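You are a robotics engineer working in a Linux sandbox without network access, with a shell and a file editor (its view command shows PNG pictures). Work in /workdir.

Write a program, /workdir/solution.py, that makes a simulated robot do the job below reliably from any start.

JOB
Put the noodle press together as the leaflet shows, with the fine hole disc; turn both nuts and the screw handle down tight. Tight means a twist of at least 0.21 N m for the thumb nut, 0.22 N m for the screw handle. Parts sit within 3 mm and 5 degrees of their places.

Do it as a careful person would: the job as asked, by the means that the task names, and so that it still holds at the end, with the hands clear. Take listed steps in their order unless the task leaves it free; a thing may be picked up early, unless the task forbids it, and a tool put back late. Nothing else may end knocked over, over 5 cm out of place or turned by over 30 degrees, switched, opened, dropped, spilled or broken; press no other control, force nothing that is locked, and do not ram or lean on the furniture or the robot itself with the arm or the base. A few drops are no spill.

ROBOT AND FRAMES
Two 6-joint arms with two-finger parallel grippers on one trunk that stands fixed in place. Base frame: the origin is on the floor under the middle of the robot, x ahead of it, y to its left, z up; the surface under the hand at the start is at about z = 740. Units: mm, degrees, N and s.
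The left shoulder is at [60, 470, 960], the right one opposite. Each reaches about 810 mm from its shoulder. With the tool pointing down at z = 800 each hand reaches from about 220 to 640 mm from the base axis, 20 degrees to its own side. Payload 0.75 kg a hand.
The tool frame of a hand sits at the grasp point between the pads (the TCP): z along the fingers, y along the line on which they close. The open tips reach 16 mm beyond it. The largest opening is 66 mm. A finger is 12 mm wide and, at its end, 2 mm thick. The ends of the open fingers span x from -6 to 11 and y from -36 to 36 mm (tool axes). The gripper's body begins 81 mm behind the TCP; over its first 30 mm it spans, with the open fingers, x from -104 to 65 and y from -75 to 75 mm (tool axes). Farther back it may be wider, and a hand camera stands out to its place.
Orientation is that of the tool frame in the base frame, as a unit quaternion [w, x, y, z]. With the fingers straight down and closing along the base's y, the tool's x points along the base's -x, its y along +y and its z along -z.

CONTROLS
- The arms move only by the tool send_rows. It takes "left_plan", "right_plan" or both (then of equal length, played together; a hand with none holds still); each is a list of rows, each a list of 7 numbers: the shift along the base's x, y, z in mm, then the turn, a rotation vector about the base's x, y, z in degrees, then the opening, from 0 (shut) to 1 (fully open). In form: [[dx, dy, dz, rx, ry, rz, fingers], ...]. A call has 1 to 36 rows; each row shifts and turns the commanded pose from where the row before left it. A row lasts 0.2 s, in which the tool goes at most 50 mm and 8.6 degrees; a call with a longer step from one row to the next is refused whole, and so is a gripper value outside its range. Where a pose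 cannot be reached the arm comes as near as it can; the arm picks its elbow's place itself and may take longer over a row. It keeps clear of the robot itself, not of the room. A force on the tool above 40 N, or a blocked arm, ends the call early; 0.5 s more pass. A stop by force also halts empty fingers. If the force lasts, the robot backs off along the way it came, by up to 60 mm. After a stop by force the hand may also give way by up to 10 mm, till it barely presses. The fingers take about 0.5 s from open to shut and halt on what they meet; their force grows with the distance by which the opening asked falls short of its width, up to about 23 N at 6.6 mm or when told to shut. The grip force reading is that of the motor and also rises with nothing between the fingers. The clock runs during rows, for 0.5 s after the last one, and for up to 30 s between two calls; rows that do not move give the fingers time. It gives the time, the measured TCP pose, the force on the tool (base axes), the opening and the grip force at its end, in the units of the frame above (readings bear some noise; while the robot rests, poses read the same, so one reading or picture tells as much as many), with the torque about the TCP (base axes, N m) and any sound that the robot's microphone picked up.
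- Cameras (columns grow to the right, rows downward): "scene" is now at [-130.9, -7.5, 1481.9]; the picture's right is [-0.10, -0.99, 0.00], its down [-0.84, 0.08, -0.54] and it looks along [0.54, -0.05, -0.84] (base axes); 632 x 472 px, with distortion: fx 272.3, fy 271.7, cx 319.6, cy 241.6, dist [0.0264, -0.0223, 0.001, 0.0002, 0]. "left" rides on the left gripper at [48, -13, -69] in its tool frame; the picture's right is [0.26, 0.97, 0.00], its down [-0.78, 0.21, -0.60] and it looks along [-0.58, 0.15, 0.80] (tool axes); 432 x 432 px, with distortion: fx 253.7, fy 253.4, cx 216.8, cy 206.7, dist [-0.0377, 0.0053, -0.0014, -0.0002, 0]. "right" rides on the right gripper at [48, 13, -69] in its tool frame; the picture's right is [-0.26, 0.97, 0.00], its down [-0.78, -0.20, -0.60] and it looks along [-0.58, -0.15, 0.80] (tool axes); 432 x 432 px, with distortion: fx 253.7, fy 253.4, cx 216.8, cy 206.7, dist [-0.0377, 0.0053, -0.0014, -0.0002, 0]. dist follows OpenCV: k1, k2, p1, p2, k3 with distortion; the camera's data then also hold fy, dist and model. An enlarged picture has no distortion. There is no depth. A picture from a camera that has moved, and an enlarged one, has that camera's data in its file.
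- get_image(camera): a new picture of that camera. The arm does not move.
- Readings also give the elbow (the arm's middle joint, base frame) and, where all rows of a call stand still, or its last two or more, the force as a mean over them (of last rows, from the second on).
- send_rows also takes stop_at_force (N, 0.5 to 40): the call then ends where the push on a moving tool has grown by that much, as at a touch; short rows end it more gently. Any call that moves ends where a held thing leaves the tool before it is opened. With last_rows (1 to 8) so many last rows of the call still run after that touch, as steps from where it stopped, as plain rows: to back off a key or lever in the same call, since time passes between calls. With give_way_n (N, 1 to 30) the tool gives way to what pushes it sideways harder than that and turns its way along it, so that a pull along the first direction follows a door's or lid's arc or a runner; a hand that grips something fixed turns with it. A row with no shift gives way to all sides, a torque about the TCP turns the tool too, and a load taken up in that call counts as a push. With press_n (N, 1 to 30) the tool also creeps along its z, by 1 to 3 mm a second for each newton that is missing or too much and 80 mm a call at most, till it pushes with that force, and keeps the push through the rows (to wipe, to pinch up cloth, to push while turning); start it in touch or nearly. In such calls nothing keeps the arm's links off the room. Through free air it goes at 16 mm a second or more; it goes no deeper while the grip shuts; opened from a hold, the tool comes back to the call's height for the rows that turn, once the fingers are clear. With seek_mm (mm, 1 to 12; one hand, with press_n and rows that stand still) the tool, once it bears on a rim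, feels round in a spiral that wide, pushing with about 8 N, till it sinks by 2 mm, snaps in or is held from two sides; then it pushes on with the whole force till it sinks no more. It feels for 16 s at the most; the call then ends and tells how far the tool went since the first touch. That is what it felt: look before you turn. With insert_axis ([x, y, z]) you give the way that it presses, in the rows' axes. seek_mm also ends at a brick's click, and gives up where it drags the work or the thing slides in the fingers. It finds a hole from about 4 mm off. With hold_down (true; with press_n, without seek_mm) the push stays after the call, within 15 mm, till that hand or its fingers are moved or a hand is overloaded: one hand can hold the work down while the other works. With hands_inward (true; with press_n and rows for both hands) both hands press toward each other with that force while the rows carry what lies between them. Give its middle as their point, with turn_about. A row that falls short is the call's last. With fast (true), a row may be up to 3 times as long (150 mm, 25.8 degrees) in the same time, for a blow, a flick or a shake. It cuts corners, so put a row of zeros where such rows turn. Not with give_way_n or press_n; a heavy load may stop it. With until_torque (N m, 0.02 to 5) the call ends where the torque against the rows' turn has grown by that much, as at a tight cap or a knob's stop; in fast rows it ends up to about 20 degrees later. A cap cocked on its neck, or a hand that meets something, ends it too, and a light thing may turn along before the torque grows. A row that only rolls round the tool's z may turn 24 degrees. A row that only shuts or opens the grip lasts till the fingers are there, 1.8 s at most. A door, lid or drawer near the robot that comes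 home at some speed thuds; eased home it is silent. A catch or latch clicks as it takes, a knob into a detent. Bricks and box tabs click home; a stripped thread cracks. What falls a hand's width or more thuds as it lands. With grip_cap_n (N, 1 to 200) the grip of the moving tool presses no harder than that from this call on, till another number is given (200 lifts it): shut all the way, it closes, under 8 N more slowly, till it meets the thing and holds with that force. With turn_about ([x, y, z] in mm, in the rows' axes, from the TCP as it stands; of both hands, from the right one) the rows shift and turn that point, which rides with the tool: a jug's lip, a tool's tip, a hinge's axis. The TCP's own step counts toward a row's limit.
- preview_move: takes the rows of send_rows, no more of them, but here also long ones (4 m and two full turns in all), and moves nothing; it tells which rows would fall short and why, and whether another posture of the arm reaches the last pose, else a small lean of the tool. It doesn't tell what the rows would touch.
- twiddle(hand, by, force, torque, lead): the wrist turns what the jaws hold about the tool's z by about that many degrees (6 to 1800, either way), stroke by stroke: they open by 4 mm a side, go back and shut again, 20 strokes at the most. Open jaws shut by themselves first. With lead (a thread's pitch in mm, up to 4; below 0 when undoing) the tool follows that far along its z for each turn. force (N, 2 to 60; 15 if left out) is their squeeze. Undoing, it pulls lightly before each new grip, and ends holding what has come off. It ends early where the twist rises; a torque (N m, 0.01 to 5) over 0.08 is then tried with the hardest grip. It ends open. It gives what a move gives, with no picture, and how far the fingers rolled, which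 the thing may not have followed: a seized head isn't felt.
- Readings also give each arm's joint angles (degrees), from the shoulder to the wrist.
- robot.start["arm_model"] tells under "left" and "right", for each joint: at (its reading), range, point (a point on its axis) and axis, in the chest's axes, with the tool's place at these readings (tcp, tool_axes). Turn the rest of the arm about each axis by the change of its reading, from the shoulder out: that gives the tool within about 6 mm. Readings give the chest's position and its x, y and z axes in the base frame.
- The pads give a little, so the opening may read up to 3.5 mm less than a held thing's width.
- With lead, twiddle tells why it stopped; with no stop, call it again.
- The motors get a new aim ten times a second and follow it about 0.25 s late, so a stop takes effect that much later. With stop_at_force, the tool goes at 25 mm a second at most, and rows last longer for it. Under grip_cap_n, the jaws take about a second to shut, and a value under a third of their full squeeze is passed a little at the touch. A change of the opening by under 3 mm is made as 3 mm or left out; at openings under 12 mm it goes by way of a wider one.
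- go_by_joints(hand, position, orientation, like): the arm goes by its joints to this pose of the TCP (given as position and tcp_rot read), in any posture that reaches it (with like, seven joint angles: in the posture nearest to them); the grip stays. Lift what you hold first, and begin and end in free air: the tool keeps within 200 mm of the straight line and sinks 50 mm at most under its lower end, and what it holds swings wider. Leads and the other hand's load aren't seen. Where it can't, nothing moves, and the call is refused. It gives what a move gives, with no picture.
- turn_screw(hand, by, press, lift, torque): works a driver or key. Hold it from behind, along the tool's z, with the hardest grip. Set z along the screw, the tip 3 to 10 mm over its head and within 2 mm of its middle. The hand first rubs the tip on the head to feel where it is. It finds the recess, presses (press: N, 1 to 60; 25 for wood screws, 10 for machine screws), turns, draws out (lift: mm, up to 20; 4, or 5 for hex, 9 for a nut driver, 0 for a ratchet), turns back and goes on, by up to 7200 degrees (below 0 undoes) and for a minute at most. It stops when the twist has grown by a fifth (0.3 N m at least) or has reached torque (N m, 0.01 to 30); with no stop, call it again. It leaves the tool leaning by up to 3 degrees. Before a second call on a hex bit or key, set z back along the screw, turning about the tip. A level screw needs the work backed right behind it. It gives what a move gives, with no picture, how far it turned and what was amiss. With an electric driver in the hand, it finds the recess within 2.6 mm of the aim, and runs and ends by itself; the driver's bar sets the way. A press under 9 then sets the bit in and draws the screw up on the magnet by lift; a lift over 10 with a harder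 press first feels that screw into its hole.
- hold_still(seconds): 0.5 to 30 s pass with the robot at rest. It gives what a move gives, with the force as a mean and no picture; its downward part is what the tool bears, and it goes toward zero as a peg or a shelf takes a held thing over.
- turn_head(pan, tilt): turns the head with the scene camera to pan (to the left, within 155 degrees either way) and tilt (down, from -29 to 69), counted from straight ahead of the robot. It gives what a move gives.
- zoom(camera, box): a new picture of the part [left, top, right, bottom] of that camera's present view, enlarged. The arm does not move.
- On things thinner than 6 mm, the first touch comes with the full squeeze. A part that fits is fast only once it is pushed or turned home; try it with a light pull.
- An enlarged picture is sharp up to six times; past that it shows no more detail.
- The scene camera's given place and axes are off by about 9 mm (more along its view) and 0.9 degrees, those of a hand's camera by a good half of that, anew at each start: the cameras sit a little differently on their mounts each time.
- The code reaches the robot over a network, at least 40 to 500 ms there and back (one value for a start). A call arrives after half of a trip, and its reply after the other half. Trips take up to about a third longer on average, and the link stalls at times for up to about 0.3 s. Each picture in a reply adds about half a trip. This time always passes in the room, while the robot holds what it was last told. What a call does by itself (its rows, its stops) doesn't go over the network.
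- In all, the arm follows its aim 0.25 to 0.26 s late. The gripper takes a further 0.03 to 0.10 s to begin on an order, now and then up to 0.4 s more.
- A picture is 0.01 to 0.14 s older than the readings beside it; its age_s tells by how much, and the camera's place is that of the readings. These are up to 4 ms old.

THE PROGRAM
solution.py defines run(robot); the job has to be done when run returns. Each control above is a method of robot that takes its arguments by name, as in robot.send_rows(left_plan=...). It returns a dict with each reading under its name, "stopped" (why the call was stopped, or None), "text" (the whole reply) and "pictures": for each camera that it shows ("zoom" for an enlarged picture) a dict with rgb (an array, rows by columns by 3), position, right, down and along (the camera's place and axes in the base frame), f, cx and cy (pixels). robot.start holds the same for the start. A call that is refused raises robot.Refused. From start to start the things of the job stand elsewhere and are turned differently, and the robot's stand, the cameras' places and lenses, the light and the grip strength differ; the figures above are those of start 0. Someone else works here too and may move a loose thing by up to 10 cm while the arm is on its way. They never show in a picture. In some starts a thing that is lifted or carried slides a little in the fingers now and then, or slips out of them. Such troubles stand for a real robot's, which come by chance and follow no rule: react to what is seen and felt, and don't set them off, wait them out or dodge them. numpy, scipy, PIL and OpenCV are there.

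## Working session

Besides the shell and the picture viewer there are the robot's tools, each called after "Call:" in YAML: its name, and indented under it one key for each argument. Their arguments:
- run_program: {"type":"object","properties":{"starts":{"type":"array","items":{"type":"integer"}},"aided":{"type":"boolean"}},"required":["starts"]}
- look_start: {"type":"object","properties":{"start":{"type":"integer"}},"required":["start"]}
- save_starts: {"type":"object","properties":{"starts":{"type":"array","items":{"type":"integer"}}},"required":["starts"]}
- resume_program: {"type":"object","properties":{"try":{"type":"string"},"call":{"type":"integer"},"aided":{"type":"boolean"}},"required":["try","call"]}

Start 0 reads:
time: 0.0
left_position: [287.0, 43.4, 1044.5]
left_tcp_rot: [-0.003, 0.001, 1.0, 0.006]
left_ft_force: [-0.6, 0.3, -0.5]
left_torque: [0.0, 0.03, -0.02]
left_opening: 65.9
left_finger_force: 0.0
left_joint angles: [62.0, 27.0, 0.0, 54.6, 0.0, 99.1, 61.9]
left_elbow: [149.2, 302.9, 1199.9]
right_position: [327.6, -260.6, 1073.7]
right_tcp_rot: [-0.003, 0.001, 1.0, -0.003]
right_ft_force: [-1.1, 0.1, -0.4]
right_torque: [0.03, -0.02, 0.0]
right_opening: 65.9
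right_finger_force: 0.2
right_joint angles: [38.0, -3.3, 0.0, 91.3, 0.0, 92.6, 38.0]
right_elbow: [93.3, -444.0, 1263.0]
chest position: [0.2, 0.1, 960.0]
chest axes: [[1.0, -0.0004, 0.0], [0.0004, 1.0, 0.0], [0.0, 0.0, 1.0]]
head pan, tilt: [-5.7, 57.4]
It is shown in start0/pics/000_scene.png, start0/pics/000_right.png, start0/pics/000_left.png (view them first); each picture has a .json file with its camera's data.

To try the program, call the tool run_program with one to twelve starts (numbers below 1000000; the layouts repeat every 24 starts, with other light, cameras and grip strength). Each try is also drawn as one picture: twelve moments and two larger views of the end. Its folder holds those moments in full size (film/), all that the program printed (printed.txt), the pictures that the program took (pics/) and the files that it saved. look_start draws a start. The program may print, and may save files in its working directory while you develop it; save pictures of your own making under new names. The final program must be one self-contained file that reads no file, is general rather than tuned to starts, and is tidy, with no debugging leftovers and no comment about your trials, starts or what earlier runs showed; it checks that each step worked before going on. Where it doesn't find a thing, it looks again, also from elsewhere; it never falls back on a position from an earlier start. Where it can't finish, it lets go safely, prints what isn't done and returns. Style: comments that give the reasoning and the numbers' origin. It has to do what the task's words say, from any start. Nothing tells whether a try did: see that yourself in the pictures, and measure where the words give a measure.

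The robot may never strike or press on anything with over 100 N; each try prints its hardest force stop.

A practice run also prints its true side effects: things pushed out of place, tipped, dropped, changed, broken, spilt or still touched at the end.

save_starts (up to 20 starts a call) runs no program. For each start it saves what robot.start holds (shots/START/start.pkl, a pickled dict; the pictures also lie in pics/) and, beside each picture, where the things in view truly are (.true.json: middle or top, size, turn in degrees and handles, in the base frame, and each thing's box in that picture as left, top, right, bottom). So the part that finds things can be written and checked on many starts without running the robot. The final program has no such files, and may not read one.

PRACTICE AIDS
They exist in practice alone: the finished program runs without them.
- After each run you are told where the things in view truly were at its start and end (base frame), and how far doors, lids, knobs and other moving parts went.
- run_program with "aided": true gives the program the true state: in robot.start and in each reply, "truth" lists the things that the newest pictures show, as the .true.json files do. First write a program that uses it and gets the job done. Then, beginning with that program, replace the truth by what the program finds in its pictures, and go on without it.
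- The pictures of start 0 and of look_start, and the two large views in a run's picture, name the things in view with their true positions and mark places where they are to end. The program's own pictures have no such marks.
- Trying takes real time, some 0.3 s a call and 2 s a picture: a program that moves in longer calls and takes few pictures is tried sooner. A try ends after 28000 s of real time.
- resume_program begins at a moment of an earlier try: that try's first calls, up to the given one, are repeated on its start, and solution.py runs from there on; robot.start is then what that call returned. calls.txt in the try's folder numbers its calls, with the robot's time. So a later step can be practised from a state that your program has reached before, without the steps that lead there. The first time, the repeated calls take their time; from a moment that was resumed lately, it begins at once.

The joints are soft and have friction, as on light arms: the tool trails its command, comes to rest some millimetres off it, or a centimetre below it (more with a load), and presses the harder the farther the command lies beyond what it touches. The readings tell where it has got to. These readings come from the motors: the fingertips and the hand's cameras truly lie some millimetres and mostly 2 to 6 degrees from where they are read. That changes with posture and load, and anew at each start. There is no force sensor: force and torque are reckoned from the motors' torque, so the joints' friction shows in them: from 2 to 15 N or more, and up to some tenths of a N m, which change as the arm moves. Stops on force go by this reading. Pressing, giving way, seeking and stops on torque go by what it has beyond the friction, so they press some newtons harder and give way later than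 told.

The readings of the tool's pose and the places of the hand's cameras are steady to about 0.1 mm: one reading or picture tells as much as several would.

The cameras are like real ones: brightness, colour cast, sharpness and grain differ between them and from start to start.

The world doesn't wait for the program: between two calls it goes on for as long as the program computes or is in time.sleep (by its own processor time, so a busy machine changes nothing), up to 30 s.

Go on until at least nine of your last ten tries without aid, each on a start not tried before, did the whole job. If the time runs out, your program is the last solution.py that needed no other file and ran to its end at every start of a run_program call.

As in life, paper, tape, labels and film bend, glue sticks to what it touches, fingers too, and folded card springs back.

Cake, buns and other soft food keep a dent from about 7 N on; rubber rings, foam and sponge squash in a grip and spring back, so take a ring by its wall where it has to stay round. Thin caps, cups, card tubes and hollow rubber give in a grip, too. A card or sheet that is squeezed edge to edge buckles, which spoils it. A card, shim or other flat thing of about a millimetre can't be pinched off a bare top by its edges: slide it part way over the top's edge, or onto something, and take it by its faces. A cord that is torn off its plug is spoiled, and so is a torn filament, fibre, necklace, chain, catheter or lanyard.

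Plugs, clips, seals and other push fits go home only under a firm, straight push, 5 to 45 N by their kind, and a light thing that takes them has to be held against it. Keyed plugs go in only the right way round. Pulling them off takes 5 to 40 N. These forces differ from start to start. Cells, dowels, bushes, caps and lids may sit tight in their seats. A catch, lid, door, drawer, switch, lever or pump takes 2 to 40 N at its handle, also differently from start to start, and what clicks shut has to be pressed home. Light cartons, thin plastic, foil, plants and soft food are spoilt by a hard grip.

```bash
cd /workdir; ls -laR . | head -50; cat start0/pics/*.json; nproc; free -g; python3 -V; pip list 2>/dev/null
```

```text
.:
total 16
drwxr-xr-x  4 agent agent 4096 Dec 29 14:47 .
drwxr-xr-x 22 root  root  4096 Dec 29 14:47 ..
drwxr-xr-x  2 agent agent 4096 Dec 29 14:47 pics
drwxr-xr-x  3 agent agent 4096 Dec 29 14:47 start0

./pics:
total 8
drwxr-xr-x 2 agent agent 4096 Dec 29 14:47 .
drwxr-xr-x 4 agent agent 4096 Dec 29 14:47 ..

./start0:
total 12
drwxr-xr-x 3 agent agent 4096 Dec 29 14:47 .
drwxr-xr-x 4 agent agent 4096 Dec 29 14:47 ..
drwxr-xr-x 2 agent agent 4096 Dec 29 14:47 pics

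./start0/pics:
total 1052
drwxr-xr-x 2 agent agent   4096 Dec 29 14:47 .
drwxr-xr-x 3 agent agent   4096 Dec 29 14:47 ..
-rw-r--r-- 1 agent agent    274 Jan  1  1970 000_left.json
-rw-r--r-- 1 agent agent 304242 Jan  1  1970 000_left.png
-rw-r--r-- 1 agent agent    277 Jan  1  1970 000_right.json
-rw-r--r-- 1 agent agent 287302 Jan  1  1970 000_right.png
-rw-r--r-- 1 agent agent    272 Jan  1  1970 000_scene.json
-rw-r--r-- 1 agent agent 458449 Jan  1  1970 000_scene.png
{"position": [239.6, 29.5, 1114.0], "right": [-0.2533, 0.9673, 0.013], "down": [0.7797, 0.1962, 0.5947], "along": [0.5727, 0.1607, -0.8039], "f": 253.7, "cx": 216.8, "cy": 206.7, "fy": 253.4, "dist": [-0.0377, 0.0053, -0.0014, -0.0002, 0], "model": "radial", "age_s": 0.028}{"position": [280.8, -247.6, 1143.5], "right": [0.2578, 0.9662, -0.0074], "down": [0.7802, -0.2036, 0.5914], "along": [0.57, -0.1582, -0.8063], "f": 253.7, "cx": 216.8, "cy": 206.7, "fy": 253.4, "dist": [-0.0377, 0.0053, -0.0014, -0.0002, 0], "model": "radial", "age_s": 0.027}{"position": [-130.9, -7.5, 1481.9], "right": [-0.0996, -0.995, 0.0], "down": [-0.838, 0.0839, -0.5392], "along": [0.5365, -0.0537, -0.8422], "f": 272.3, "cx": 319.6, "cy": 241.6, "fy": 271.7, "dist": [0.0264, -0.0223, 0.001, 0.0002, 0], "model": "radial", "age_s": 0.027}2
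               total        used        free      shared  buff/cache   available
Mem:               3           0           3           0           0           3
Swap:              0           0           0
Python 3.13.15
```

View /workdir/start0/pics/000_scene.png

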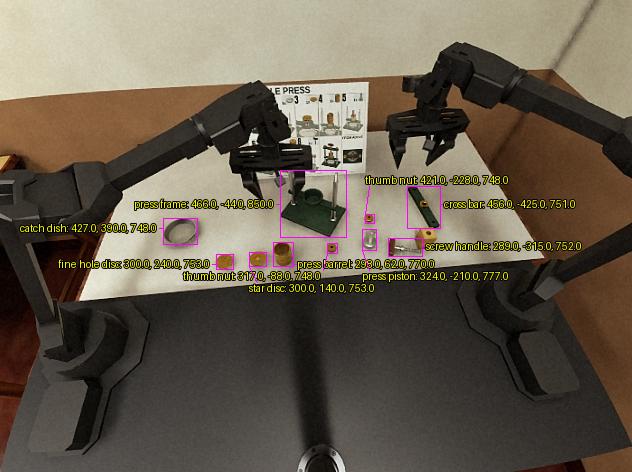

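View /workdir/start0/pics/000_right.png

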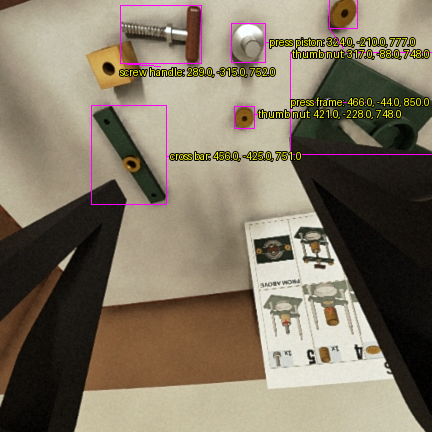

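View /workdir/start0/pics/000_left.png

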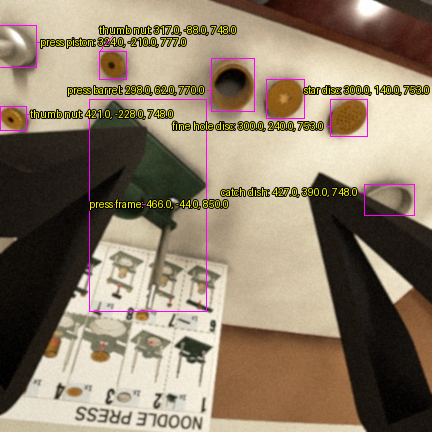

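Call:
save_starts:
  starts: [0,1,2,3,4,5,6,7,8,9,10,11]

```text
shots/0: start.pkl, pics/000_scene.true.json, pics/000_right.true.json, pics/000_left.true.json
shots/1: start.pkl, pics/000_scene.true.json, pics/000_right.true.json, pics/000_left.true.json
shots/2: start.pkl, pics/000_scene.true.json, pics/000_right.true.json, pics/000_left.true.json
shots/3: start.pkl, pics/000_scene.true.json, pics/000_right.true.json, pics/000_left.true.json
shots/4: start.pkl, pics/000_scene.true.json, pics/000_right.true.json, pics/000_left.true.json
shots/5: start.pkl, pics/000_scene.true.json, pics/000_right.true.json, pics/000_left.true.json
shots/6: start.pkl, pics/000_scene.true.json, pics/000_right.true.json, pics/000_left.true.json
shots/7: start.pkl, pics/000_scene.true.json, pics/000_right.true.json, pics/000_left.true.json
shots/8: start.pkl, pics/000_scene.true.json, pics/000_right.true.json, pics/000_left.true.json
shots/9: start.pkl, pics/000_scene.true.json, pics/000_right.true.json, pics/000_left.true.json
shots/10: start.pkl, pics/000_scene.true.json, pics/000_right.true.json, pics/000_left.true.json
shots/11: start.pkl, pics/000_scene.true.json, pics/000_right.true.json, pics/000_left.true.json
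```

```bash
cd /workdir; ls shots shots/0 shots/0/pics; cat shots/0/pics/*scene.true.json; python3 -c "
import pickle
d=pickle.load(open('shots/0/start.pkl','rb'))
for k,v in d.items():
    if k=='pictures':
        for c,p in v.items(): print(c,{a:(b if a!='rgb' else b.shape) for a,b in p.items()})
    else: print(k,':',v)
"; python3 -c "import numpy,scipy,cv2,PIL; print(numpy.__version__,scipy.__version__,cv2.__version__,PIL.__version__)"; python3 -c "import matplotlib"; which gcc cc g++
```

```text
shots:
0
1
10
11
2
3
4
5
6
7
8
9

shots/0:
pics
start.pkl

shots/0/pics:
000_left.json
000_left.png
000_left.true.json
000_right.json
000_right.png
000_right.true.json
000_scene.json
000_scene.png
000_scene.true.json
{"time_s": 0.0, "things": [{"name": "press frame", "centre": [466.0, -44.0, 850.0], "size": [190.0, 130.0, 220.0], "yaw": -123.0, "tilt": 0, "foot_top_z": [740.0, 960.0], "box": [280, 170, 346, 237]}, {"name": "catch dish", "centre": [427.0, 390.0, 748.0], "size": [99.0, 102.0, 17.0], "yaw": -143.0, "tilt": 0, "foot_top_z": [740.0, 757.0], "box": [163, 218, 197, 244]}, {"name": "fine hole disc", "centre": [300.0, 240.0, 753.0], "size": [51.0, 51.0, 3.0], "yaw": -90.0, "tilt": 0, "foot_top_z": [752.0, 755.0], "box": [216, 254, 233, 269]}, {"name": "press barrel", "centre": [298.0, 62.0, 770.0], "size": [50.0, 50.0, 60.0], "yaw": 52.0, "tilt": 0, "foot_top_z": [740.0, 800.0], "box": [273, 242, 293, 266]}, {"name": "press piston", "centre": [324.0, -210.0, 777.0], "size": [42.0, 42.0, 75.0], "yaw": 111.0, "tilt": 0, "foot_top_z": [740.0, 815.0], "box": [362, 229, 376, 250]}, {"name": "cross bar", "centre": [456.0, -425.0, 751.0], "size": [184.0, 30.0, 22.0], "yaw": -172.0, "tilt": 0, "foot_top_z": [740.0, 762.0], "box": [407, 186, 440, 228]}, {"name": "thumb nut",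 "centre": [421.0, -228.0, 748.0], "size": [30.0, 29.0, 16.0], "yaw": 3.0, "tilt": 0, "foot_top_z": [740.0, 756.0], "box": [365, 214, 374, 223]}, {"name": "thumb nut", "centre": [317.0, -88.0, 748.0], "size": [30.0, 29.0, 16.0], "yaw": -164.0, "tilt": 0, "foot_top_z": [740.0, 756.0], "box": [327, 243, 337, 253]}, {"name": "screw handle", "centre": [289.0, -315.0, 752.0], "size": [62.0, 22.0, 99.0], "yaw": 161.0, "tilt": 93, "foot_top_z": [738.0, 765.0], "box": [388, 238, 422, 256]}, {"name": "star disc", "centre": [300.0, 140.0, 753.0], "size": [49.0, 49.0, 3.0], "yaw": -90.0, "tilt": 0, "foot_top_z": [752.0, 755.0], "box": [249, 252, 266, 266]}]}stopped : None
text : time: 0.0
left_position: [287.0, 43.4, 1044.5]
left_tcp_rot: [-0.003, 0.001, 1.0, 0.006]
left_ft_force: [-0.6, 0.3, -0.5]
left_torque: [0.0, 0.03, -0.02]
left_opening: 65.9
left_finger_force: 0.0
left_joint angles: [62.0, 27.0, 0.0, 54.6, 0.0, 99.1, 61.9]
left_elbow: [149.2, 302.9, 1199.9]
right_position: [327.6, -260.6, 1073.7]
right_tcp_rot: [-0.003, 0.001, 1.0, -0.003]
right_ft_force: [-1.1, 0.1, -0.4]
right_torque: [0.03, -0.02, 0.0]
right_opening: 65.9
right_finger_force: 0.2
right_joint angles: [38.0, -3.3, 0.0, 91.3, 0.0, 92.6, 38.0]
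right_elbow: [93.3, -444.0, 1263.0]
chest position: [0.2, 0.1, 960.0]
chest axes: [[1.0, -0.0004, 0.0], [0.0004, 1.0, 0.0], [0.0, 0.0, 1.0]]
head pan, tilt: [-5.7, 57.4]
time : 0.0
left_position : [287.0, 43.4, 1044.5]
left_tcp_rot : [-0.003, 0.001, 1.0, 0.006]
left_ft_force : [-0.6, 0.3, -0.5]
left_torque : [0.0, 0.03, -0.02]
left_opening : 65.9
left_finger_force : 0.0
left_joint angles : [62.0, 27.0, 0.0, 54.6, 0.0, 99.1, 61.9]
left_elbow : [149.2, 302.9, 1199.9]
right_position : [327.6, -260.6, 1073.7]
right_tcp_rot : [-0.003, 0.001, 1.0, -0.003]
right_ft_force : [-1.1, 0.1, -0.4]
right_torque : [0.03, -0.02, 0.0]
right_opening : 65.9
right_finger_force : 0.2
right_joint angles : [38.0, -3.3, 0.0, 91.3, 0.0, 92.6, 38.0]
right_elbow : [93.3, -444.0, 1263.0]
chest position : [0.2, 0.1, 960.0]
chest axes : [[1.0, -0.0004, 0.0], [0.0004, 1.0, 0.0], [0.0, 0.0, 1.0]]
head pan, tilt : [-5.7, 57.4]
scene {'position': array([-130.9,   -7.5, 1481.9]), 'right': array([-0.0996, -0.995 ,  0.    ]), 'down': array([-0.838 ,  0.0839, -0.5392]), 'along': array([ 0.5365, -0.0537, -0.8422]), 'f': 272.3, 'cx': 319.6, 'cy': 241.6, 'fy': 271.7, 'dist': array([ 0.0264, -0.0223,  0.001 ,  0.0002,  0.    ]), 'model': 'radial', 'age_s': 0.027, 'rgb': (472, 632, 3)}
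right {'position': array([ 280.8, -247.6, 1143.5]), 'right': array([ 0.2578,  0.9662, -0.0074]), 'down': array([ 0.7802, -0.2036,  0.5914]), 'along': array([ 0.57  , -0.1582, -0.8063]), 'f': 253.7, 'cx': 216.8, 'cy': 206.7, 'fy': 253.4, 'dist': array([-0.0377,  0.0053, -0.0014, -0.0002,  0.    ]), 'model': 'radial', 'age_s': 0.027, 'rgb': (432, 432, 3)}
left {'position': array([ 239.6,   29.5, 1114. ]), 'right': array([-0.2533,  0.9673,  0.013 ]), 'down': array([0.7797, 0.1962, 0.5947]), 'along': array([ 0.5727,  0.1607, -0.8039]), 'f': 253.7, 'cx': 216.8, 'cy': 206.7, 'fy': 253.4, 'dist': array([-0.0377,  0.0053, -0.0014, -0.0002,  0.    ]), 'model': 'radial', 'age_s': 0.028, 'rgb': (432, 432, 3)}
arm_model : {'left': {'at': [62.01, 26.95, 0.01, 54.64, 0.0, 99.15, 61.87], 'range': [[-175.0, 175.0], [-104.0, 70.0], [0.0, 0.0], [2.0, 178.0], [-175.0, 175.0], [-105.0, 126.0], [-175.0, 175.0]], 'point': [[60.0, 470.0, -48.1], [60.0, 470.0, 0.0], [60.0, 470.0, 0.0], [148.7, 303.1, 240.4], [241.6, 128.3, 269.6], [288.0, 41.0, 284.3], [287.4, 42.2, 179.5]], 'axis': [[0.0, 0.0, -1.0], [0.883, 0.4694, 0.0], [0.0, 0.0, 0.0], [0.883, 0.4694, 0.0], [-0.4643, 0.8735, -0.1461], [0.883, 0.4694, 0.0001], [0.0061, -0.0115, 0.9999]], 'slides': [False, False, False, False, False, False, False], 'tcp': [286.9, 43.3, 84.5], 'tool_axes': [[-1.0, 0.0016, 0.0053], [0.0017, 0.9999, 0.0115], [-0.0053, 0.0115, -0.9999]]}, 'right': {'at': [38.04, -3.31, 0.0, 91.32, 0.02, 92.59, 38.02], 'range': [[-175.0, 175.0], [-104.0, 70.0], [0.0, 0.0], [2.0, 178.0], [-175.0, 175.0], [-105.0, 126.0], [-175.0, 175.0]], 'point': [[60.0, -470.0, -48.0], [60.0, -470.0, 0.0], [60.0, -470.0, 0.0], [93.2, -444.0, 302.9], [250.6, -320.9, 309.9], [329.3, -259.3, 313.4], [328.4, -259.9, 208.6]], 'axis': [[0.0, 0.0, 1.0],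 [-0.6162, 0.7876, 0.0], [0.0, 0.0, 0.0], [-0.6162, 0.7876, 0.0], [0.7871, 0.6159, 0.0348], [-0.6162, 0.7876, 0.0004], [-0.0084, -0.0061, -0.9999]], 'slides': [False, False, False, False, False, False, False], 'tcp': [327.7, -260.5, 113.6], 'tool_axes': [[-1.0, 0.0005, 0.0076], [0.0004, 1.0, -0.0061], [-0.0076, -0.0061, -1.0]]}}
2.3.5 1.16.1 4.12.0 12.3.0Traceback (most recent call last):
  File "<string>", line 1, in <module>
    import matplotlib
ModuleNotFoundError: No module named 'matplotlib'
which: no gcc in (/usr/local/sbin:/usr/local/bin:/usr/sbin:/usr/bin:/sbin:/bin)
which: no cc in (/usr/local/sbin:/usr/local/bin:/usr/sbin:/usr/bin:/sbin:/bin)
which: no g++ in (/usr/local/sbin:/usr/local/bin:/usr/sbin:/usr/bin:/sbin:/bin)
```

```bash
cd /workdir; python3 -c "
import json,pickle
from PIL import Image
for s in range(12):
    d=json.load(open(f'shots/{s}/pics/000_scene.true.json'))
    p=pickle.load(open(f'shots/{s}/start.pkl','rb'))
    print(s,p['left_position'],p['right_position'],p['head pan, tilt'],p['chest position'],p['pictures']['scene']['position'])
    for t in d['things']: print('   ',t['name'],t['centre'],t['size'],t['yaw'],t['tilt'],t['foot_top_z'])
W=Image.new('RGB',(632*3,472*4))
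for s in range(12):
    p=pickle.load(open(f'shots/{s}/start.pkl','rb'))
    W.paste(Image.fromarray(p['pictures']['scene']['rgb']),(632*(s%3),472*(s//3)))
W.save('/tmp/m.png')
"
```

```text
0 [287.0, 43.4, 1044.5] [327.6, -260.6, 1073.7] [-5.7, 57.4] [0.2, 0.1, 960.0] [-130.9   -7.5 1481.9]
    press frame [466.0, -44.0, 850.0] [190.0, 130.0, 220.0] -123.0 0 [740.0, 960.0]
    catch dish [427.0, 390.0, 748.0] [99.0, 102.0, 17.0] -143.0 0 [740.0, 757.0]
    fine hole disc [300.0, 240.0, 753.0] [51.0, 51.0, 3.0] -90.0 0 [752.0, 755.0]
    press barrel [298.0, 62.0, 770.0] [50.0, 50.0, 60.0] 52.0 0 [740.0, 800.0]
    press piston [324.0, -210.0, 777.0] [42.0, 42.0, 75.0] 111.0 0 [740.0, 815.0]
    cross bar [456.0, -425.0, 751.0] [184.0, 30.0, 22.0] -172.0 0 [740.0, 762.0]
    thumb nut [421.0, -228.0, 748.0] [30.0, 29.0, 16.0] 3.0 0 [740.0, 756.0]
    thumb nut [317.0, -88.0, 748.0] [30.0, 29.0, 16.0] -164.0 0 [740.0, 756.0]
    screw handle [289.0, -315.0, 752.0] [62.0, 22.0, 99.0] 161.0 93 [738.0, 765.0]
    star disc [300.0, 140.0, 753.0] [49.0, 49.0, 3.0] -90.0 0 [752.0, 755.0]
1 [322.8, 146.2, 1005.5] [316.5, -158.6, 1049.4] [6.8, 59.7] [0.0, 0.1, 959.8] [-134.1    8.8 1478.8]
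    press frame [390.0, 58.0, 850.0] [190.0, 130.0, 220.0] 7.0 0 [740.0, 960.0]
    catch dish [620.0, 393.0, 748.0] [99.0, 102.0, 17.0] -11.0 0 [740.0, 757.0]
    fine hole disc [354.0, 294.0, 753.0] [51.0, 51.0, 3.0] -82.0 0 [752.0, 755.0]
    press barrel [558.0, 169.0, 770.0] [50.0, 50.0, 60.0] -99.0 0 [740.0, 800.0]
    press piston [359.0, -69.0, 777.0] [42.0, 42.0, 75.0] 86.0 0 [740.0, 815.0]
    cross bar [398.0, -306.0, 751.0] [184.0, 30.0, 22.0] 117.0 0 [740.0, 762.0]
    thumb nut [553.0, -223.0, 748.0] [30.0, 29.0, 16.0] -153.0 0 [740.0, 756.0]
    thumb nut [489.0, -177.0, 748.0] [30.0, 29.0, 16.0] 157.0 0 [740.0, 756.0]
    screw handle [536.0, -85.0, 752.0] [62.0, 22.0, 99.0] -69.0 93 [738.0, 765.0]
    star disc [350.0, 190.0, 753.0] [49.0, 49.0, 3.0] -90.0 0 [752.0, 755.0]
2 [316.1, 161.3, 1106.5] [408.0, -232.9, 1006.8] [5.6, 44.4] [0.0, -0.1, 960.0] [-116.4    8.9 1501. ]
    press frame [492.0, 72.0, 850.0] [190.0, 130.0, 220.0] -56.0 0 [740.0, 960.0]
    catch dish [597.0, 384.0, 748.0] [99.0, 102.0, 17.0] 99.0 0 [740.0, 757.0]
    fine hole disc [403.0, 335.0, 753.0] [51.0, 51.0, 3.0] -95.0 0 [752.0, 755.0]
    press barrel [661.0, 207.0, 770.0] [50.0, 50.0, 60.0] -179.0 0 [740.0, 800.0]
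    press piston [445.0, -98.0, 777.0] [42.0, 42.0, 75.0] 94.0 0 [740.0, 815.0]
    cross bar [619.0, -207.0, 751.0] [184.0, 30.0, 22.0] -112.0 0 [740.0, 762.0]
    thumb nut [521.0, -314.0, 748.0] [30.0, 29.0, 16.0] -154.0 0 [740.0, 756.0]
    thumb nut [649.0, 52.0, 748.0] [30.0, 29.0, 16.0] -13.0 0 [740.0, 756.0]
    screw handle [335.0, -87.0, 752.0] [62.0, 22.0, 99.0] 21.0 93 [738.0, 765.0]
    star disc [400.0, 240.0, 753.0] [49.0, 49.0, 3.0] -90.0 0 [752.0, 755.0]
3 [339.2, 101.5, 1002.8] [301.3, -186.2, 1107.7] [12.8, 49.1] [-0.1, -0.1, 959.9] [-122.9   19.  1493.7]
    press frame [455.0, 49.0, 850.0] [190.0, 130.0, 220.0] 86.0 0 [740.0, 960.0]
    catch dish [471.0, 416.0, 748.0] [99.0, 102.0, 17.0] 177.0 0 [740.0, 757.0]
    fine hole disc [349.0, 285.0, 753.0] [51.0, 51.0, 3.0] -104.0 0 [752.0, 755.0]
    press barrel [457.0, 273.0, 770.0] [50.0, 50.0, 60.0] -92.0 0 [740.0, 800.0]
    press piston [628.0, -211.0, 777.0] [42.0, 42.0, 75.0] -84.0 0 [740.0, 815.0]
    cross bar [446.0, -194.0, 751.0] [184.0, 30.0, 22.0] -78.0 0 [740.0, 762.0]
    thumb nut [323.0, -136.0, 748.0] [30.0, 29.0, 16.0] 81.0 0 [740.0, 756.0]
    thumb nut [327.0, -39.0, 748.0] [30.0, 29.0, 16.0] -52.0 0 [740.0, 756.0]
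    screw handle [339.0, -240.0, 752.0] [62.0, 22.0, 99.0] 17.0 93 [738.0, 765.0]
    star disc [350.0, 190.0, 753.0] [49.0, 49.0, 3.0] -90.0 0 [752.0, 755.0]
    noodle press leaflet [672.0, 79.0, 873.0] [420.0, 193.0, 265.0] -82.0 0 [740.0, 1005.0]
4 [342.9, 85.9, 976.1] [428.6, -284.9, 1000.7] [-18.9, 54.8] [-0.1, 0.1, 959.9] [-131.7  -25.7 1485.4]
    press frame [477.0, -5.0, 850.0] [190.0, 130.0, 220.0] -112.0 0 [740.0, 960.0]
    catch dish [453.0, 224.0, 748.0] [99.0, 102.0, 17.0] -71.0 0 [740.0, 757.0]
    fine hole disc [294.0, 147.0, 753.0] [51.0, 51.0, 3.0] -89.0 0 [752.0, 755.0]
    press barrel [353.0, -212.0, 770.0] [50.0, 50.0, 60.0] -157.0 0 [740.0, 800.0]
    press piston [308.0, -38.0, 777.0] [42.0, 42.0, 75.0] 84.0 0 [740.0, 815.0]
    cross bar [457.0, -530.0, 751.0] [184.0, 30.0, 22.0] -163.0 0 [740.0, 762.0]
    thumb nut [431.0, -238.0, 748.0] [30.0, 29.0, 16.0] 84.0 0 [740.0, 756.0]
    thumb nut [488.0, -189.0, 748.0] [30.0, 29.0, 16.0] 164.0 0 [740.0, 756.0]
    screw handle [373.0, -331.0, 752.0] [62.0, 22.0, 99.0] -75.0 93 [738.0, 765.0]
    star disc [300.0, 40.0, 753.0] [49.0, 49.0, 3.0] -90.0 0 [752.0, 755.0]
    noodle press leaflet [739.0, -91.0, 873.0] [420.0, 193.0, 265.0] -97.0 0 [740.0, 1005.0]
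5 [342.1, 378.8, 1006.5] [353.0, -26.1, 1003.3] [3.2, 54.1] [0.1, 0.1, 960.1] [-126.6    4.6 1486.5]
    press frame [504.0, 248.0, 850.0] [190.0, 130.0, 220.0] 4.0 0 [740.0, 960.0]
    catch dish [501.0, 454.0, 748.0] [99.0, 102.0, 17.0] -2.0 0 [740.0, 757.0]
    fine hole disc [352.0, 489.0, 753.0] [51.0, 51.0, 3.0] -84.0 0 [752.0, 755.0]
    press barrel [357.0, 291.0, 770.0] [50.0, 50.0, 60.0] -90.0 0 [740.0, 800.0]
    press piston [466.0, 119.0, 777.0] [42.0, 42.0, 75.0] 162.0 0 [740.0, 815.0]
    cross bar [567.0, -83.0, 751.0] [184.0, 30.0, 22.0] -53.0 0 [740.0, 762.0]
    thumb nut [309.0, 210.0, 748.0] [30.0, 29.0, 16.0] 83.0 0 [740.0, 756.0]
    thumb nut [357.0, -85.0, 748.0] [30.0, 29.0, 16.0] 50.0 0 [740.0, 756.0]
    screw handle [339.0, -240.0, 752.0] [62.0, 22.0, 99.0] -30.0 93 [738.0, 765.0]
    star disc [350.0, 390.0, 753.0] [49.0, 49.0, 3.0] -90.0 0 [752.0, 755.0]
6 [352.8, 21.0, 974.8] [371.6, -373.5, 1016.8] [-16.5, 54.3] [0.1, -0.1, 959.9] [-130.   -22.8 1486.2]
    press frame [498.0, -227.0, 850.0] [190.0, 130.0, 220.0] 177.0 0 [740.0, 960.0]
    catch dish [488.0, 131.0, 748.0] [99.0, 102.0, 17.0] -154.0 0 [740.0, 757.0]
    fine hole disc [353.0, 89.0, 753.0] [51.0, 51.0, 3.0] -94.0 0 [752.0, 755.0]
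    press barrel [339.0, 157.0, 770.0] [50.0, 50.0, 60.0] -1.0 0 [740.0, 800.0]
    press piston [439.0, -90.0, 777.0] [42.0, 42.0, 75.0] 174.0 0 [740.0, 815.0]
    cross bar [483.0, -483.0, 751.0] [184.0, 30.0, 22.0] -129.0 0 [740.0, 762.0]
    thumb nut [356.0, -186.0, 748.0] [30.0, 29.0, 16.0] 46.0 0 [740.0, 756.0]
    thumb nut [643.0, -285.0, 748.0] [30.0, 29.0, 16.0] 173.0 0 [740.0, 756.0]
    screw handle [328.0, -431.0, 752.0] [62.0, 22.0, 99.0] -120.0 93 [738.0, 765.0]
    star disc [350.0, -10.0, 753.0] [49.0, 49.0, 3.0] -90.0 0 [752.0, 755.0]
7 [353.2, 18.2, 975.2] [333.8, -313.2, 1077.4] [-9.3, 51.1] [0.1, 0.2, 959.9] [-124.1  -13.5 1490.8]
    press frame [366.0, -89.0, 850.0] [190.0, 130.0, 220.0] -173.0 0 [740.0, 960.0]
    catch dish [463.0, 290.0, 748.0] [99.0, 102.0, 17.0] 50.0 0 [740.0, 757.0]
    fine hole disc [300.0, 240.0, 753.0] [51.0, 51.0, 3.0] -90.0 0 [752.0, 755.0]
    press barrel [402.0, 42.0, 770.0] [50.0, 50.0, 60.0] 158.0 0 [740.0, 800.0]
    press piston [296.0, -452.0, 777.0] [42.0, 42.0, 75.0] 172.0 0 [740.0, 815.0]
    cross bar [437.0, -454.0, 751.0] [184.0, 30.0, 22.0] -44.0 0 [740.0, 762.0]
    thumb nut [566.0, -155.0, 748.0] [30.0, 29.0, 16.0] 167.0 0 [740.0, 756.0]
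    thumb nut [368.0, -301.0, 748.0] [30.0, 29.0, 16.0] -25.0 0 [740.0, 756.0]
    screw handle [511.0, -291.0, 752.0] [62.0, 22.0, 99.0] 34.0 93 [738.0, 765.0]
    star disc [300.0, 140.0, 753.0] [49.0, 49.0, 3.0] -90.0 0 [752.0, 755.0]
    noodle press leaflet [723.0, -64.0, 873.0] [420.0, 193.0, 265.0] -92.0 0 [740.0, 1005.0]
8 [336.2, 110.5, 976.8] [356.6, -217.7, 1063.4] [5.0, 46.0] [0.0, -0.0, 959.8] [-117.9    7.8 1498.5]
    press frame [469.0, 40.0, 850.0] [190.0, 130.0, 220.0] -112.0 0 [740.0, 960.0]
    catch dish [477.0, 424.0, 748.0] [99.0, 102.0, 17.0] -123.0 0 [740.0, 757.0]
    fine hole disc [305.0, 291.0, 753.0] [51.0, 51.0, 3.0] -91.0 0 [752.0, 755.0]
    press barrel [455.0, 257.0, 770.0] [50.0, 50.0, 60.0] 177.0 0 [740.0, 800.0]
    press piston [524.0, -154.0, 777.0] [42.0, 42.0, 75.0] -167.0 0 [740.0, 815.0]
    cross bar [529.0, -400.0, 751.0] [184.0, 30.0, 22.0] -153.0 0 [740.0, 762.0]
    thumb nut [346.0, -171.0, 748.0] [30.0, 29.0, 16.0] 15.0 0 [740.0, 756.0]
    thumb nut [371.0, -362.0, 748.0] [30.0, 29.0, 16.0] -34.0 0 [740.0, 756.0]
    screw handle [464.0, -249.0, 752.0] [62.0, 22.0, 99.0] -1.0 93 [738.0, 765.0]
    star disc [300.0, 190.0, 753.0] [49.0, 49.0, 3.0] -90.0 0 [752.0, 755.0]
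    noodle press leaflet [729.0, -12.0, 873.0] [420.0, 193.0, 265.0] -98.0 0 [740.0, 1005.0]
9 [329.2, 130.2, 1003.4] [329.1, -128.8, 1006.8] [7.6, 45.2] [0.1, -0.1, 960.2] [-117.6   11.9 1499.6]
    press frame [514.0, 57.0, 850.0] [190.0, 130.0, 220.0] -57.0 0 [740.0, 960.0]
    catch dish [483.0, 297.0, 748.0] [99.0, 102.0, 17.0] 82.0 0 [740.0, 757.0]
    fine hole disc [350.0, 290.0, 753.0] [51.0, 51.0, 3.0] -90.0 0 [752.0, 755.0]
    press barrel [607.0, 240.0, 770.0] [50.0, 50.0, 60.0] -119.0 0 [740.0, 800.0]
    press piston [319.0, -102.0, 777.0] [42.0, 42.0, 75.0] -174.0 0 [740.0, 815.0]
    cross bar [534.0, -236.0, 751.0] [184.0, 30.0, 22.0] -99.0 0 [740.0, 762.0]
    thumb nut [421.0, -231.0, 748.0] [30.0, 29.0, 16.0] 79.0 0 [740.0, 756.0]
    thumb nut [623.0, -307.0, 748.0] [30.0, 29.0, 16.0] 156.0 0 [740.0, 756.0]
    screw handle [426.0, -121.0, 752.0] [62.0, 22.0, 99.0] -174.0 93 [738.0, 765.0]
    star disc [350.0, 190.0, 753.0] [49.0, 49.0, 3.0] -90.0 0 [752.0, 755.0]
10 [287.3, 41.4, 1057.9] [342.7, -239.7, 1072.4] [-10.3, 56.2] [0.2, -0.1, 959.9] [-130.3  -13.9 1483.5]
    press frame [474.0, -8.0, 850.0] [190.0, 130.0, 220.0] -134.0 0 [740.0, 960.0]
    catch dish [573.0, 335.0, 748.0] [99.0, 102.0, 17.0] -170.0 0 [740.0, 757.0]
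    fine hole disc [346.0, 284.0, 753.0] [51.0, 51.0, 3.0] -94.0 0 [752.0, 755.0]
    press barrel [489.0, 206.0, 770.0] [50.0, 50.0, 60.0] 64.0 0 [740.0, 800.0]
    press piston [325.0, -208.0, 777.0] [42.0, 42.0, 75.0] -7.0 0 [740.0, 815.0]
    cross bar [623.0, -364.0, 751.0] [184.0, 30.0, 22.0] -3.0 0 [740.0, 762.0]
    thumb nut [318.0, -324.0, 748.0] [30.0, 29.0, 16.0] -169.0 0 [740.0, 756.0]
    thumb nut [415.0, -238.0, 748.0] [30.0, 29.0, 16.0] 94.0 0 [740.0, 756.0]
    screw handle [397.0, -302.0, 752.0] [62.0, 22.0, 99.0] -151.0 93 [738.0, 765.0]
    star disc [350.0, 190.0, 753.0] [49.0, 49.0, 3.0] -90.0 0 [752.0, 755.0]
11 [339.3, 245.2, 1071.6] [289.3, -21.7, 1045.6] [11.4, 43.1] [0.0, -0.0, 960.0] [-116.7   18.2 1503. ]
    press frame [465.0, 244.0, 850.0] [190.0, 130.0, 220.0] -151.0 0 [740.0, 960.0]
    catch dish [545.0, 419.0, 748.0] [99.0, 102.0, 17.0] 81.0 0 [740.0, 757.0]
    fine hole disc [300.0, 440.0, 753.0] [51.0, 51.0, 3.0] -90.0 0 [752.0, 755.0]
    press barrel [377.0, 68.0, 770.0] [50.0, 50.0, 60.0] 92.0 0 [740.0, 800.0]
    press piston [346.0, -277.0, 777.0] [42.0, 42.0, 75.0] -156.0 0 [740.0, 815.0]
    cross bar [474.0, -224.0, 751.0] [184.0, 30.0, 22.0] 124.0 0 [740.0, 762.0]
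    thumb nut [503.0, -14.0, 748.0] [30.0, 29.0, 16.0] 78.0 0 [740.0, 756.0]
    thumb nut [470.0, 89.0, 748.0] [30.0, 29.0, 16.0] -151.0 0 [740.0, 756.0]
    screw handle [398.0, -42.0, 752.0] [62.0, 22.0, 99.0] -59.0 93 [738.0, 765.0]
    star disc [300.0, 340.0, 753.0] [49.0, 49.0, 3.0] -90.0 0 [752.0, 755.0]
```

View /tmp/m.png

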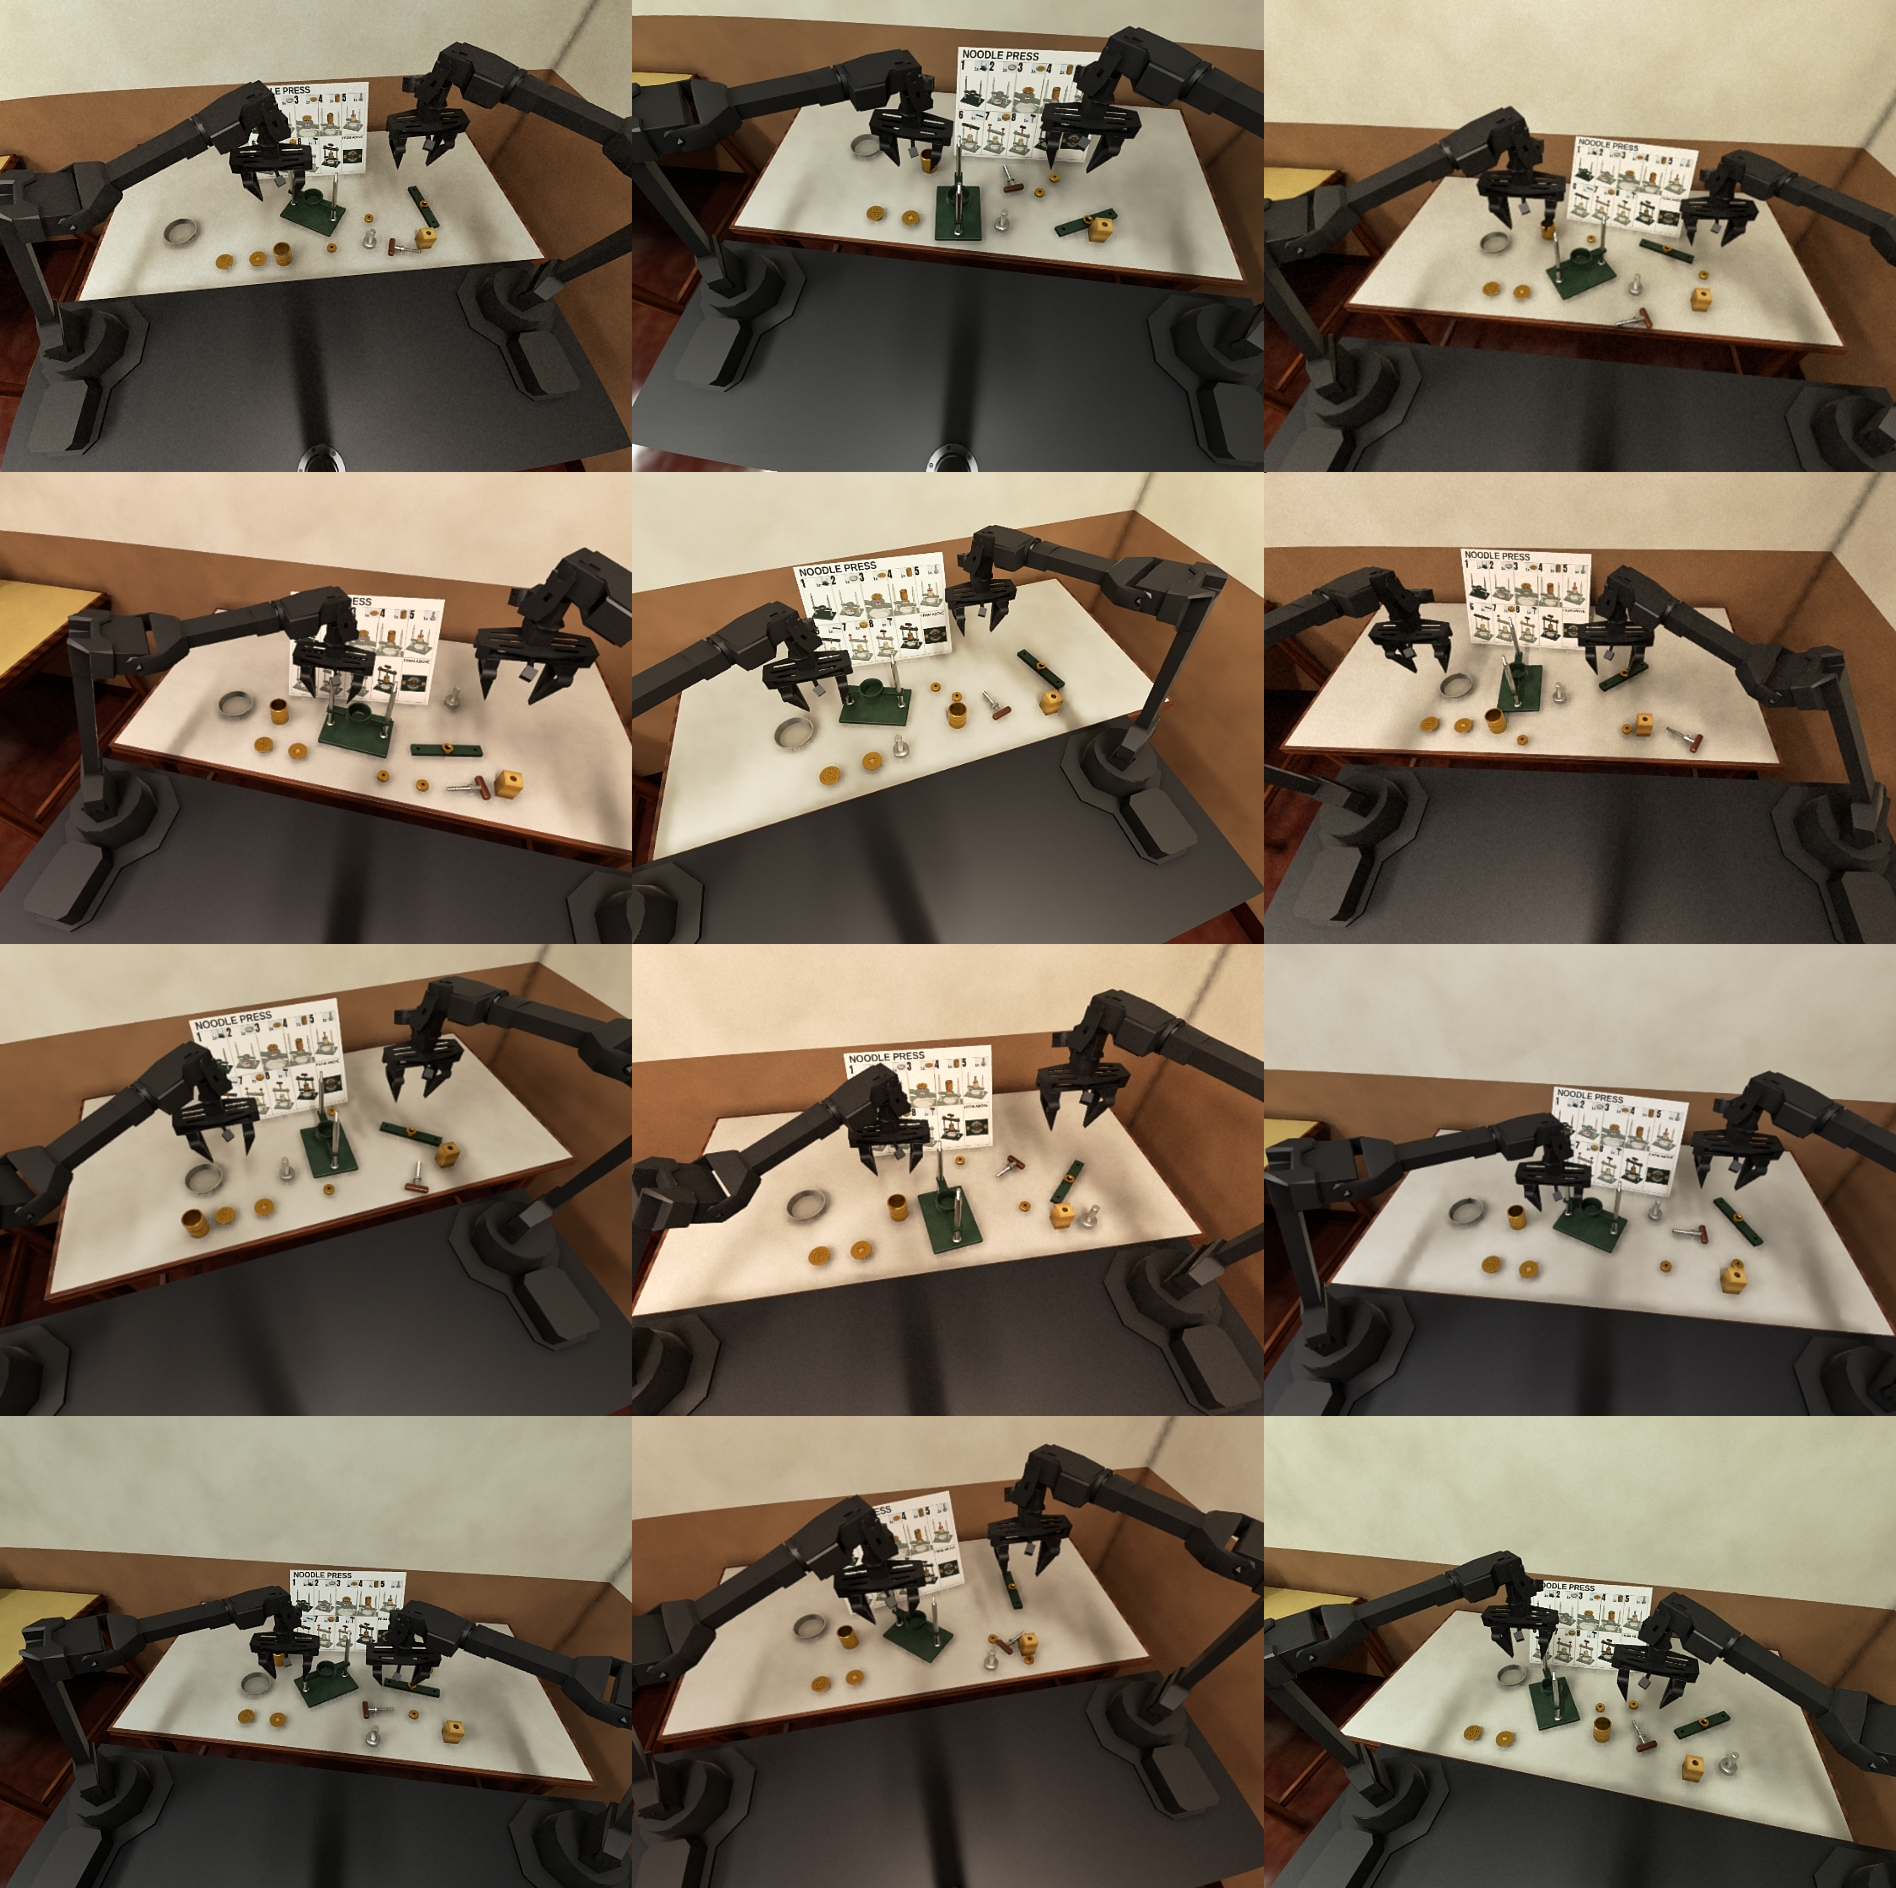

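```bash
cd /workdir; cat > solution.py <<'E'
import numpy as np
def run(robot):
    r=robot.send_rows(left_plan=[[-10,40,10,0,0,0,1]]*6,right_plan=[[-10,-40,10,0,0,0,1]]*6)
    print(r['text']); print(r.keys(), r['pictures'].keys())
    r=robot.get_image(camera='scene')
    print(r['text'])
    for b in ([155,75,330,200],[160,85,250,150],[230,75,320,140],[170,135,260,200],[240,125,330,190],[195,180,295,260],[130,230,250,320],[280,190,390,270],[370,165,450,250]):
        r=robot.zoom(camera='scene',box=b)
        p=r['pictures']['zoom']; print({a:(b if a!='rgb' else b.shape) for a,b in p.items()})
    print(r['text'])
    print([a for a in dir(robot) if not a.startswith('_')])
E
```

```text
(no output)
```

Call:
run_program:
  starts: [4]
  aided: true

```text
start 4: the program ran to its end; ended at 4 s after 11 calls; force stops 0; side effects: none; picture: runs/002_start4/film.png
truly, at the start (base frame, mm): press frame middle [477.0, -5.0, 850.0], turned -112.0 degrees; catch dish middle [453.0, 224.0, 748.0], turned -71.0 degrees; fine hole disc middle [294.0, 147.0, 753.0], turned -89.0 degrees; press barrel middle [353.0, -212.0, 770.0], turned -157.0 degrees; press piston middle [308.0, -38.0, 777.0], turned 84.0 degrees; cross bar middle [457.0, -530.0, 751.0], turned -163.0 degrees; thumb nut middle [431.0, -238.0, 748.0], turned 84.0 degrees; thumb nut middle [488.0, -189.0, 748.0], turned 164.0 degrees; screw handle middle [373.0, -331.0, 752.0], turned -75.0 degrees; star disc middle [300.0, 40.0, 753.0], turned -90.0 degrees; noodle press leaflet middle [739.0, -91.0, 873.0], turned -97.0 degrees
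truly, at the end (base frame, mm): press frame middle [477.0, -5.0, 850.0], turned -112.0 degrees; catch dish middle [453.0, 224.0, 748.0], turned -71.0 degrees; fine hole disc middle [294.0, 147.0, 753.0], turned -89.0 degrees; press barrel middle [353.0, -212.0, 770.0], turned -157.0 degrees; press piston middle [308.0, -38.0, 777.0], turned 84.0 degrees; cross bar middle [457.0, -530.0, 751.0], turned -163.0 degrees; thumb nut middle [431.0, -238.0, 748.0], turned 84.0 degrees; thumb nut middle [488.0, -189.0, 748.0], turned 164.0 degrees; screw handle middle [373.0, -331.0, 752.0], turned -75.0 degrees; star disc middle [300.0, 40.0, 753.0], turned -90.0 degrees
 about the tool's z of", 'chest position', 'chest axes', 'head pan, tilt', 'truth', 'pictures']) dict_keys([])
taken
{'position': array([-131.7,  -25.8, 1485.4]), 'right': array([-0.3231, -0.9464,  0.    ]), 'down': array([-0.7736,  0.2641, -0.5761]), 'along': array([ 0.5452, -0.1861, -0.8174]), 'f': 1157.1, 'cx': 594.1, 'cy': 613.4, 'age_s': 0.031, 'rgb': (472, 632, 3)}
{'position': array([-131.6,  -25.8, 1485.4]), 'right': array([-0.3231, -0.9464,  0.    ]), 'down': array([-0.7736,  0.2641, -0.5761]), 'along': array([ 0.5452, -0.1861, -0.8174]), 'f': 2252.2, 'cx': 1121.5, 'cy': 1111.1, 'age_s': 0.032, 'rgb': (472, 632, 3)}
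{'position': array([-131.6,  -25.8, 1485.4]), 'right': array([-0.3231, -0.9464,  0.    ]), 'down': array([-0.7736,  0.2641, -0.5761]), 'along': array([ 0.5452, -0.1861, -0.8174]), 'f': 2245.9, 'cx': 628.9, 'cy': 1179.6, 'age_s': 0.042, 'rgb': (472, 632, 3)}
{'position': array([-131.6,  -25.8, 1485.4]), 'right': array([-0.3231, -0.9464,  0.    ]), 'down': array([-0.7736,  0.2641, -0.5761]), 'along': array([ 0.5452, -0.1861, -0.8174]), 'f': 2252.2, 'cx': 1052.0, 'cy': 759.5, 'age_s': 0.03, 'rgb': (472, 632, 3)}
{'position': array([-131.6,  -25.8, 1485.4]), 'right': array([-0.3231, -0.9464,  0.    ]), 'down': array([-0.7736,  0.2641, -0.5761]), 'along': array([ 0.5452, -0.1861, -0.8174]), 'f': 2241.8, 'cx': 558.6, 'cy': 827.6, 'age_s': 0.054, 'rgb': (472, 632, 3)}
{'position': array([-131.6,  -25.8, 1485.4]), 'right': array([-0.3231, -0.9464,  0.    ]), 'down': array([-0.7736,  0.2641, -0.5761]), 'along': array([ 0.5452, -0.1861, -0.8174]), 'f': 1879.4, 'cx': 754.4, 'cy': 363.9, 'age_s': 0.054, 'rgb': (472, 632, 3)}
{'position': array([-131.6,  -25.8, 1485.4]), 'right': array([-0.3231, -0.9464,  0.    ]), 'down': array([-0.7736,  0.2641, -0.5761]), 'along': array([ 0.5452, -0.1861, -0.8174]), 'f': 1674.1, 'cx': 992.7, 'cy': 61.2, 'age_s': 0.032, 'rgb': (472, 632, 3)}
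{'position': array([-131.6,  -25.8, 1485.4]), 'right': array([-0.3231, -0.9464,  0.    ]), 'down': array([-0.7736,  0.2641, -0.5761]), 'along': array([ 0.5452, -0.1861, -0.8174]), 'f': 1833.8, 'cx': 227.5, 'cy': 302.8, 'age_s': 0.033, 'rgb': (472, 632, 3)}
{'position': array([-131.6,  -25.8, 1485.4]), 'right': array([-0.3231, -0.9464,  0.    ]), 'down': array([-0.7736,  0.2641, -0.5761]), 'along': array([ 0.5452, -0.1861, -0.8174]), 'f': 1769.9, 'cx': -184.3, 'cy': 425.7, 'age_s': 0.033, 'rgb': (472, 632, 3)}
5.55 times; it has an f, cx and cy of its own
['Refused', 'start']
```

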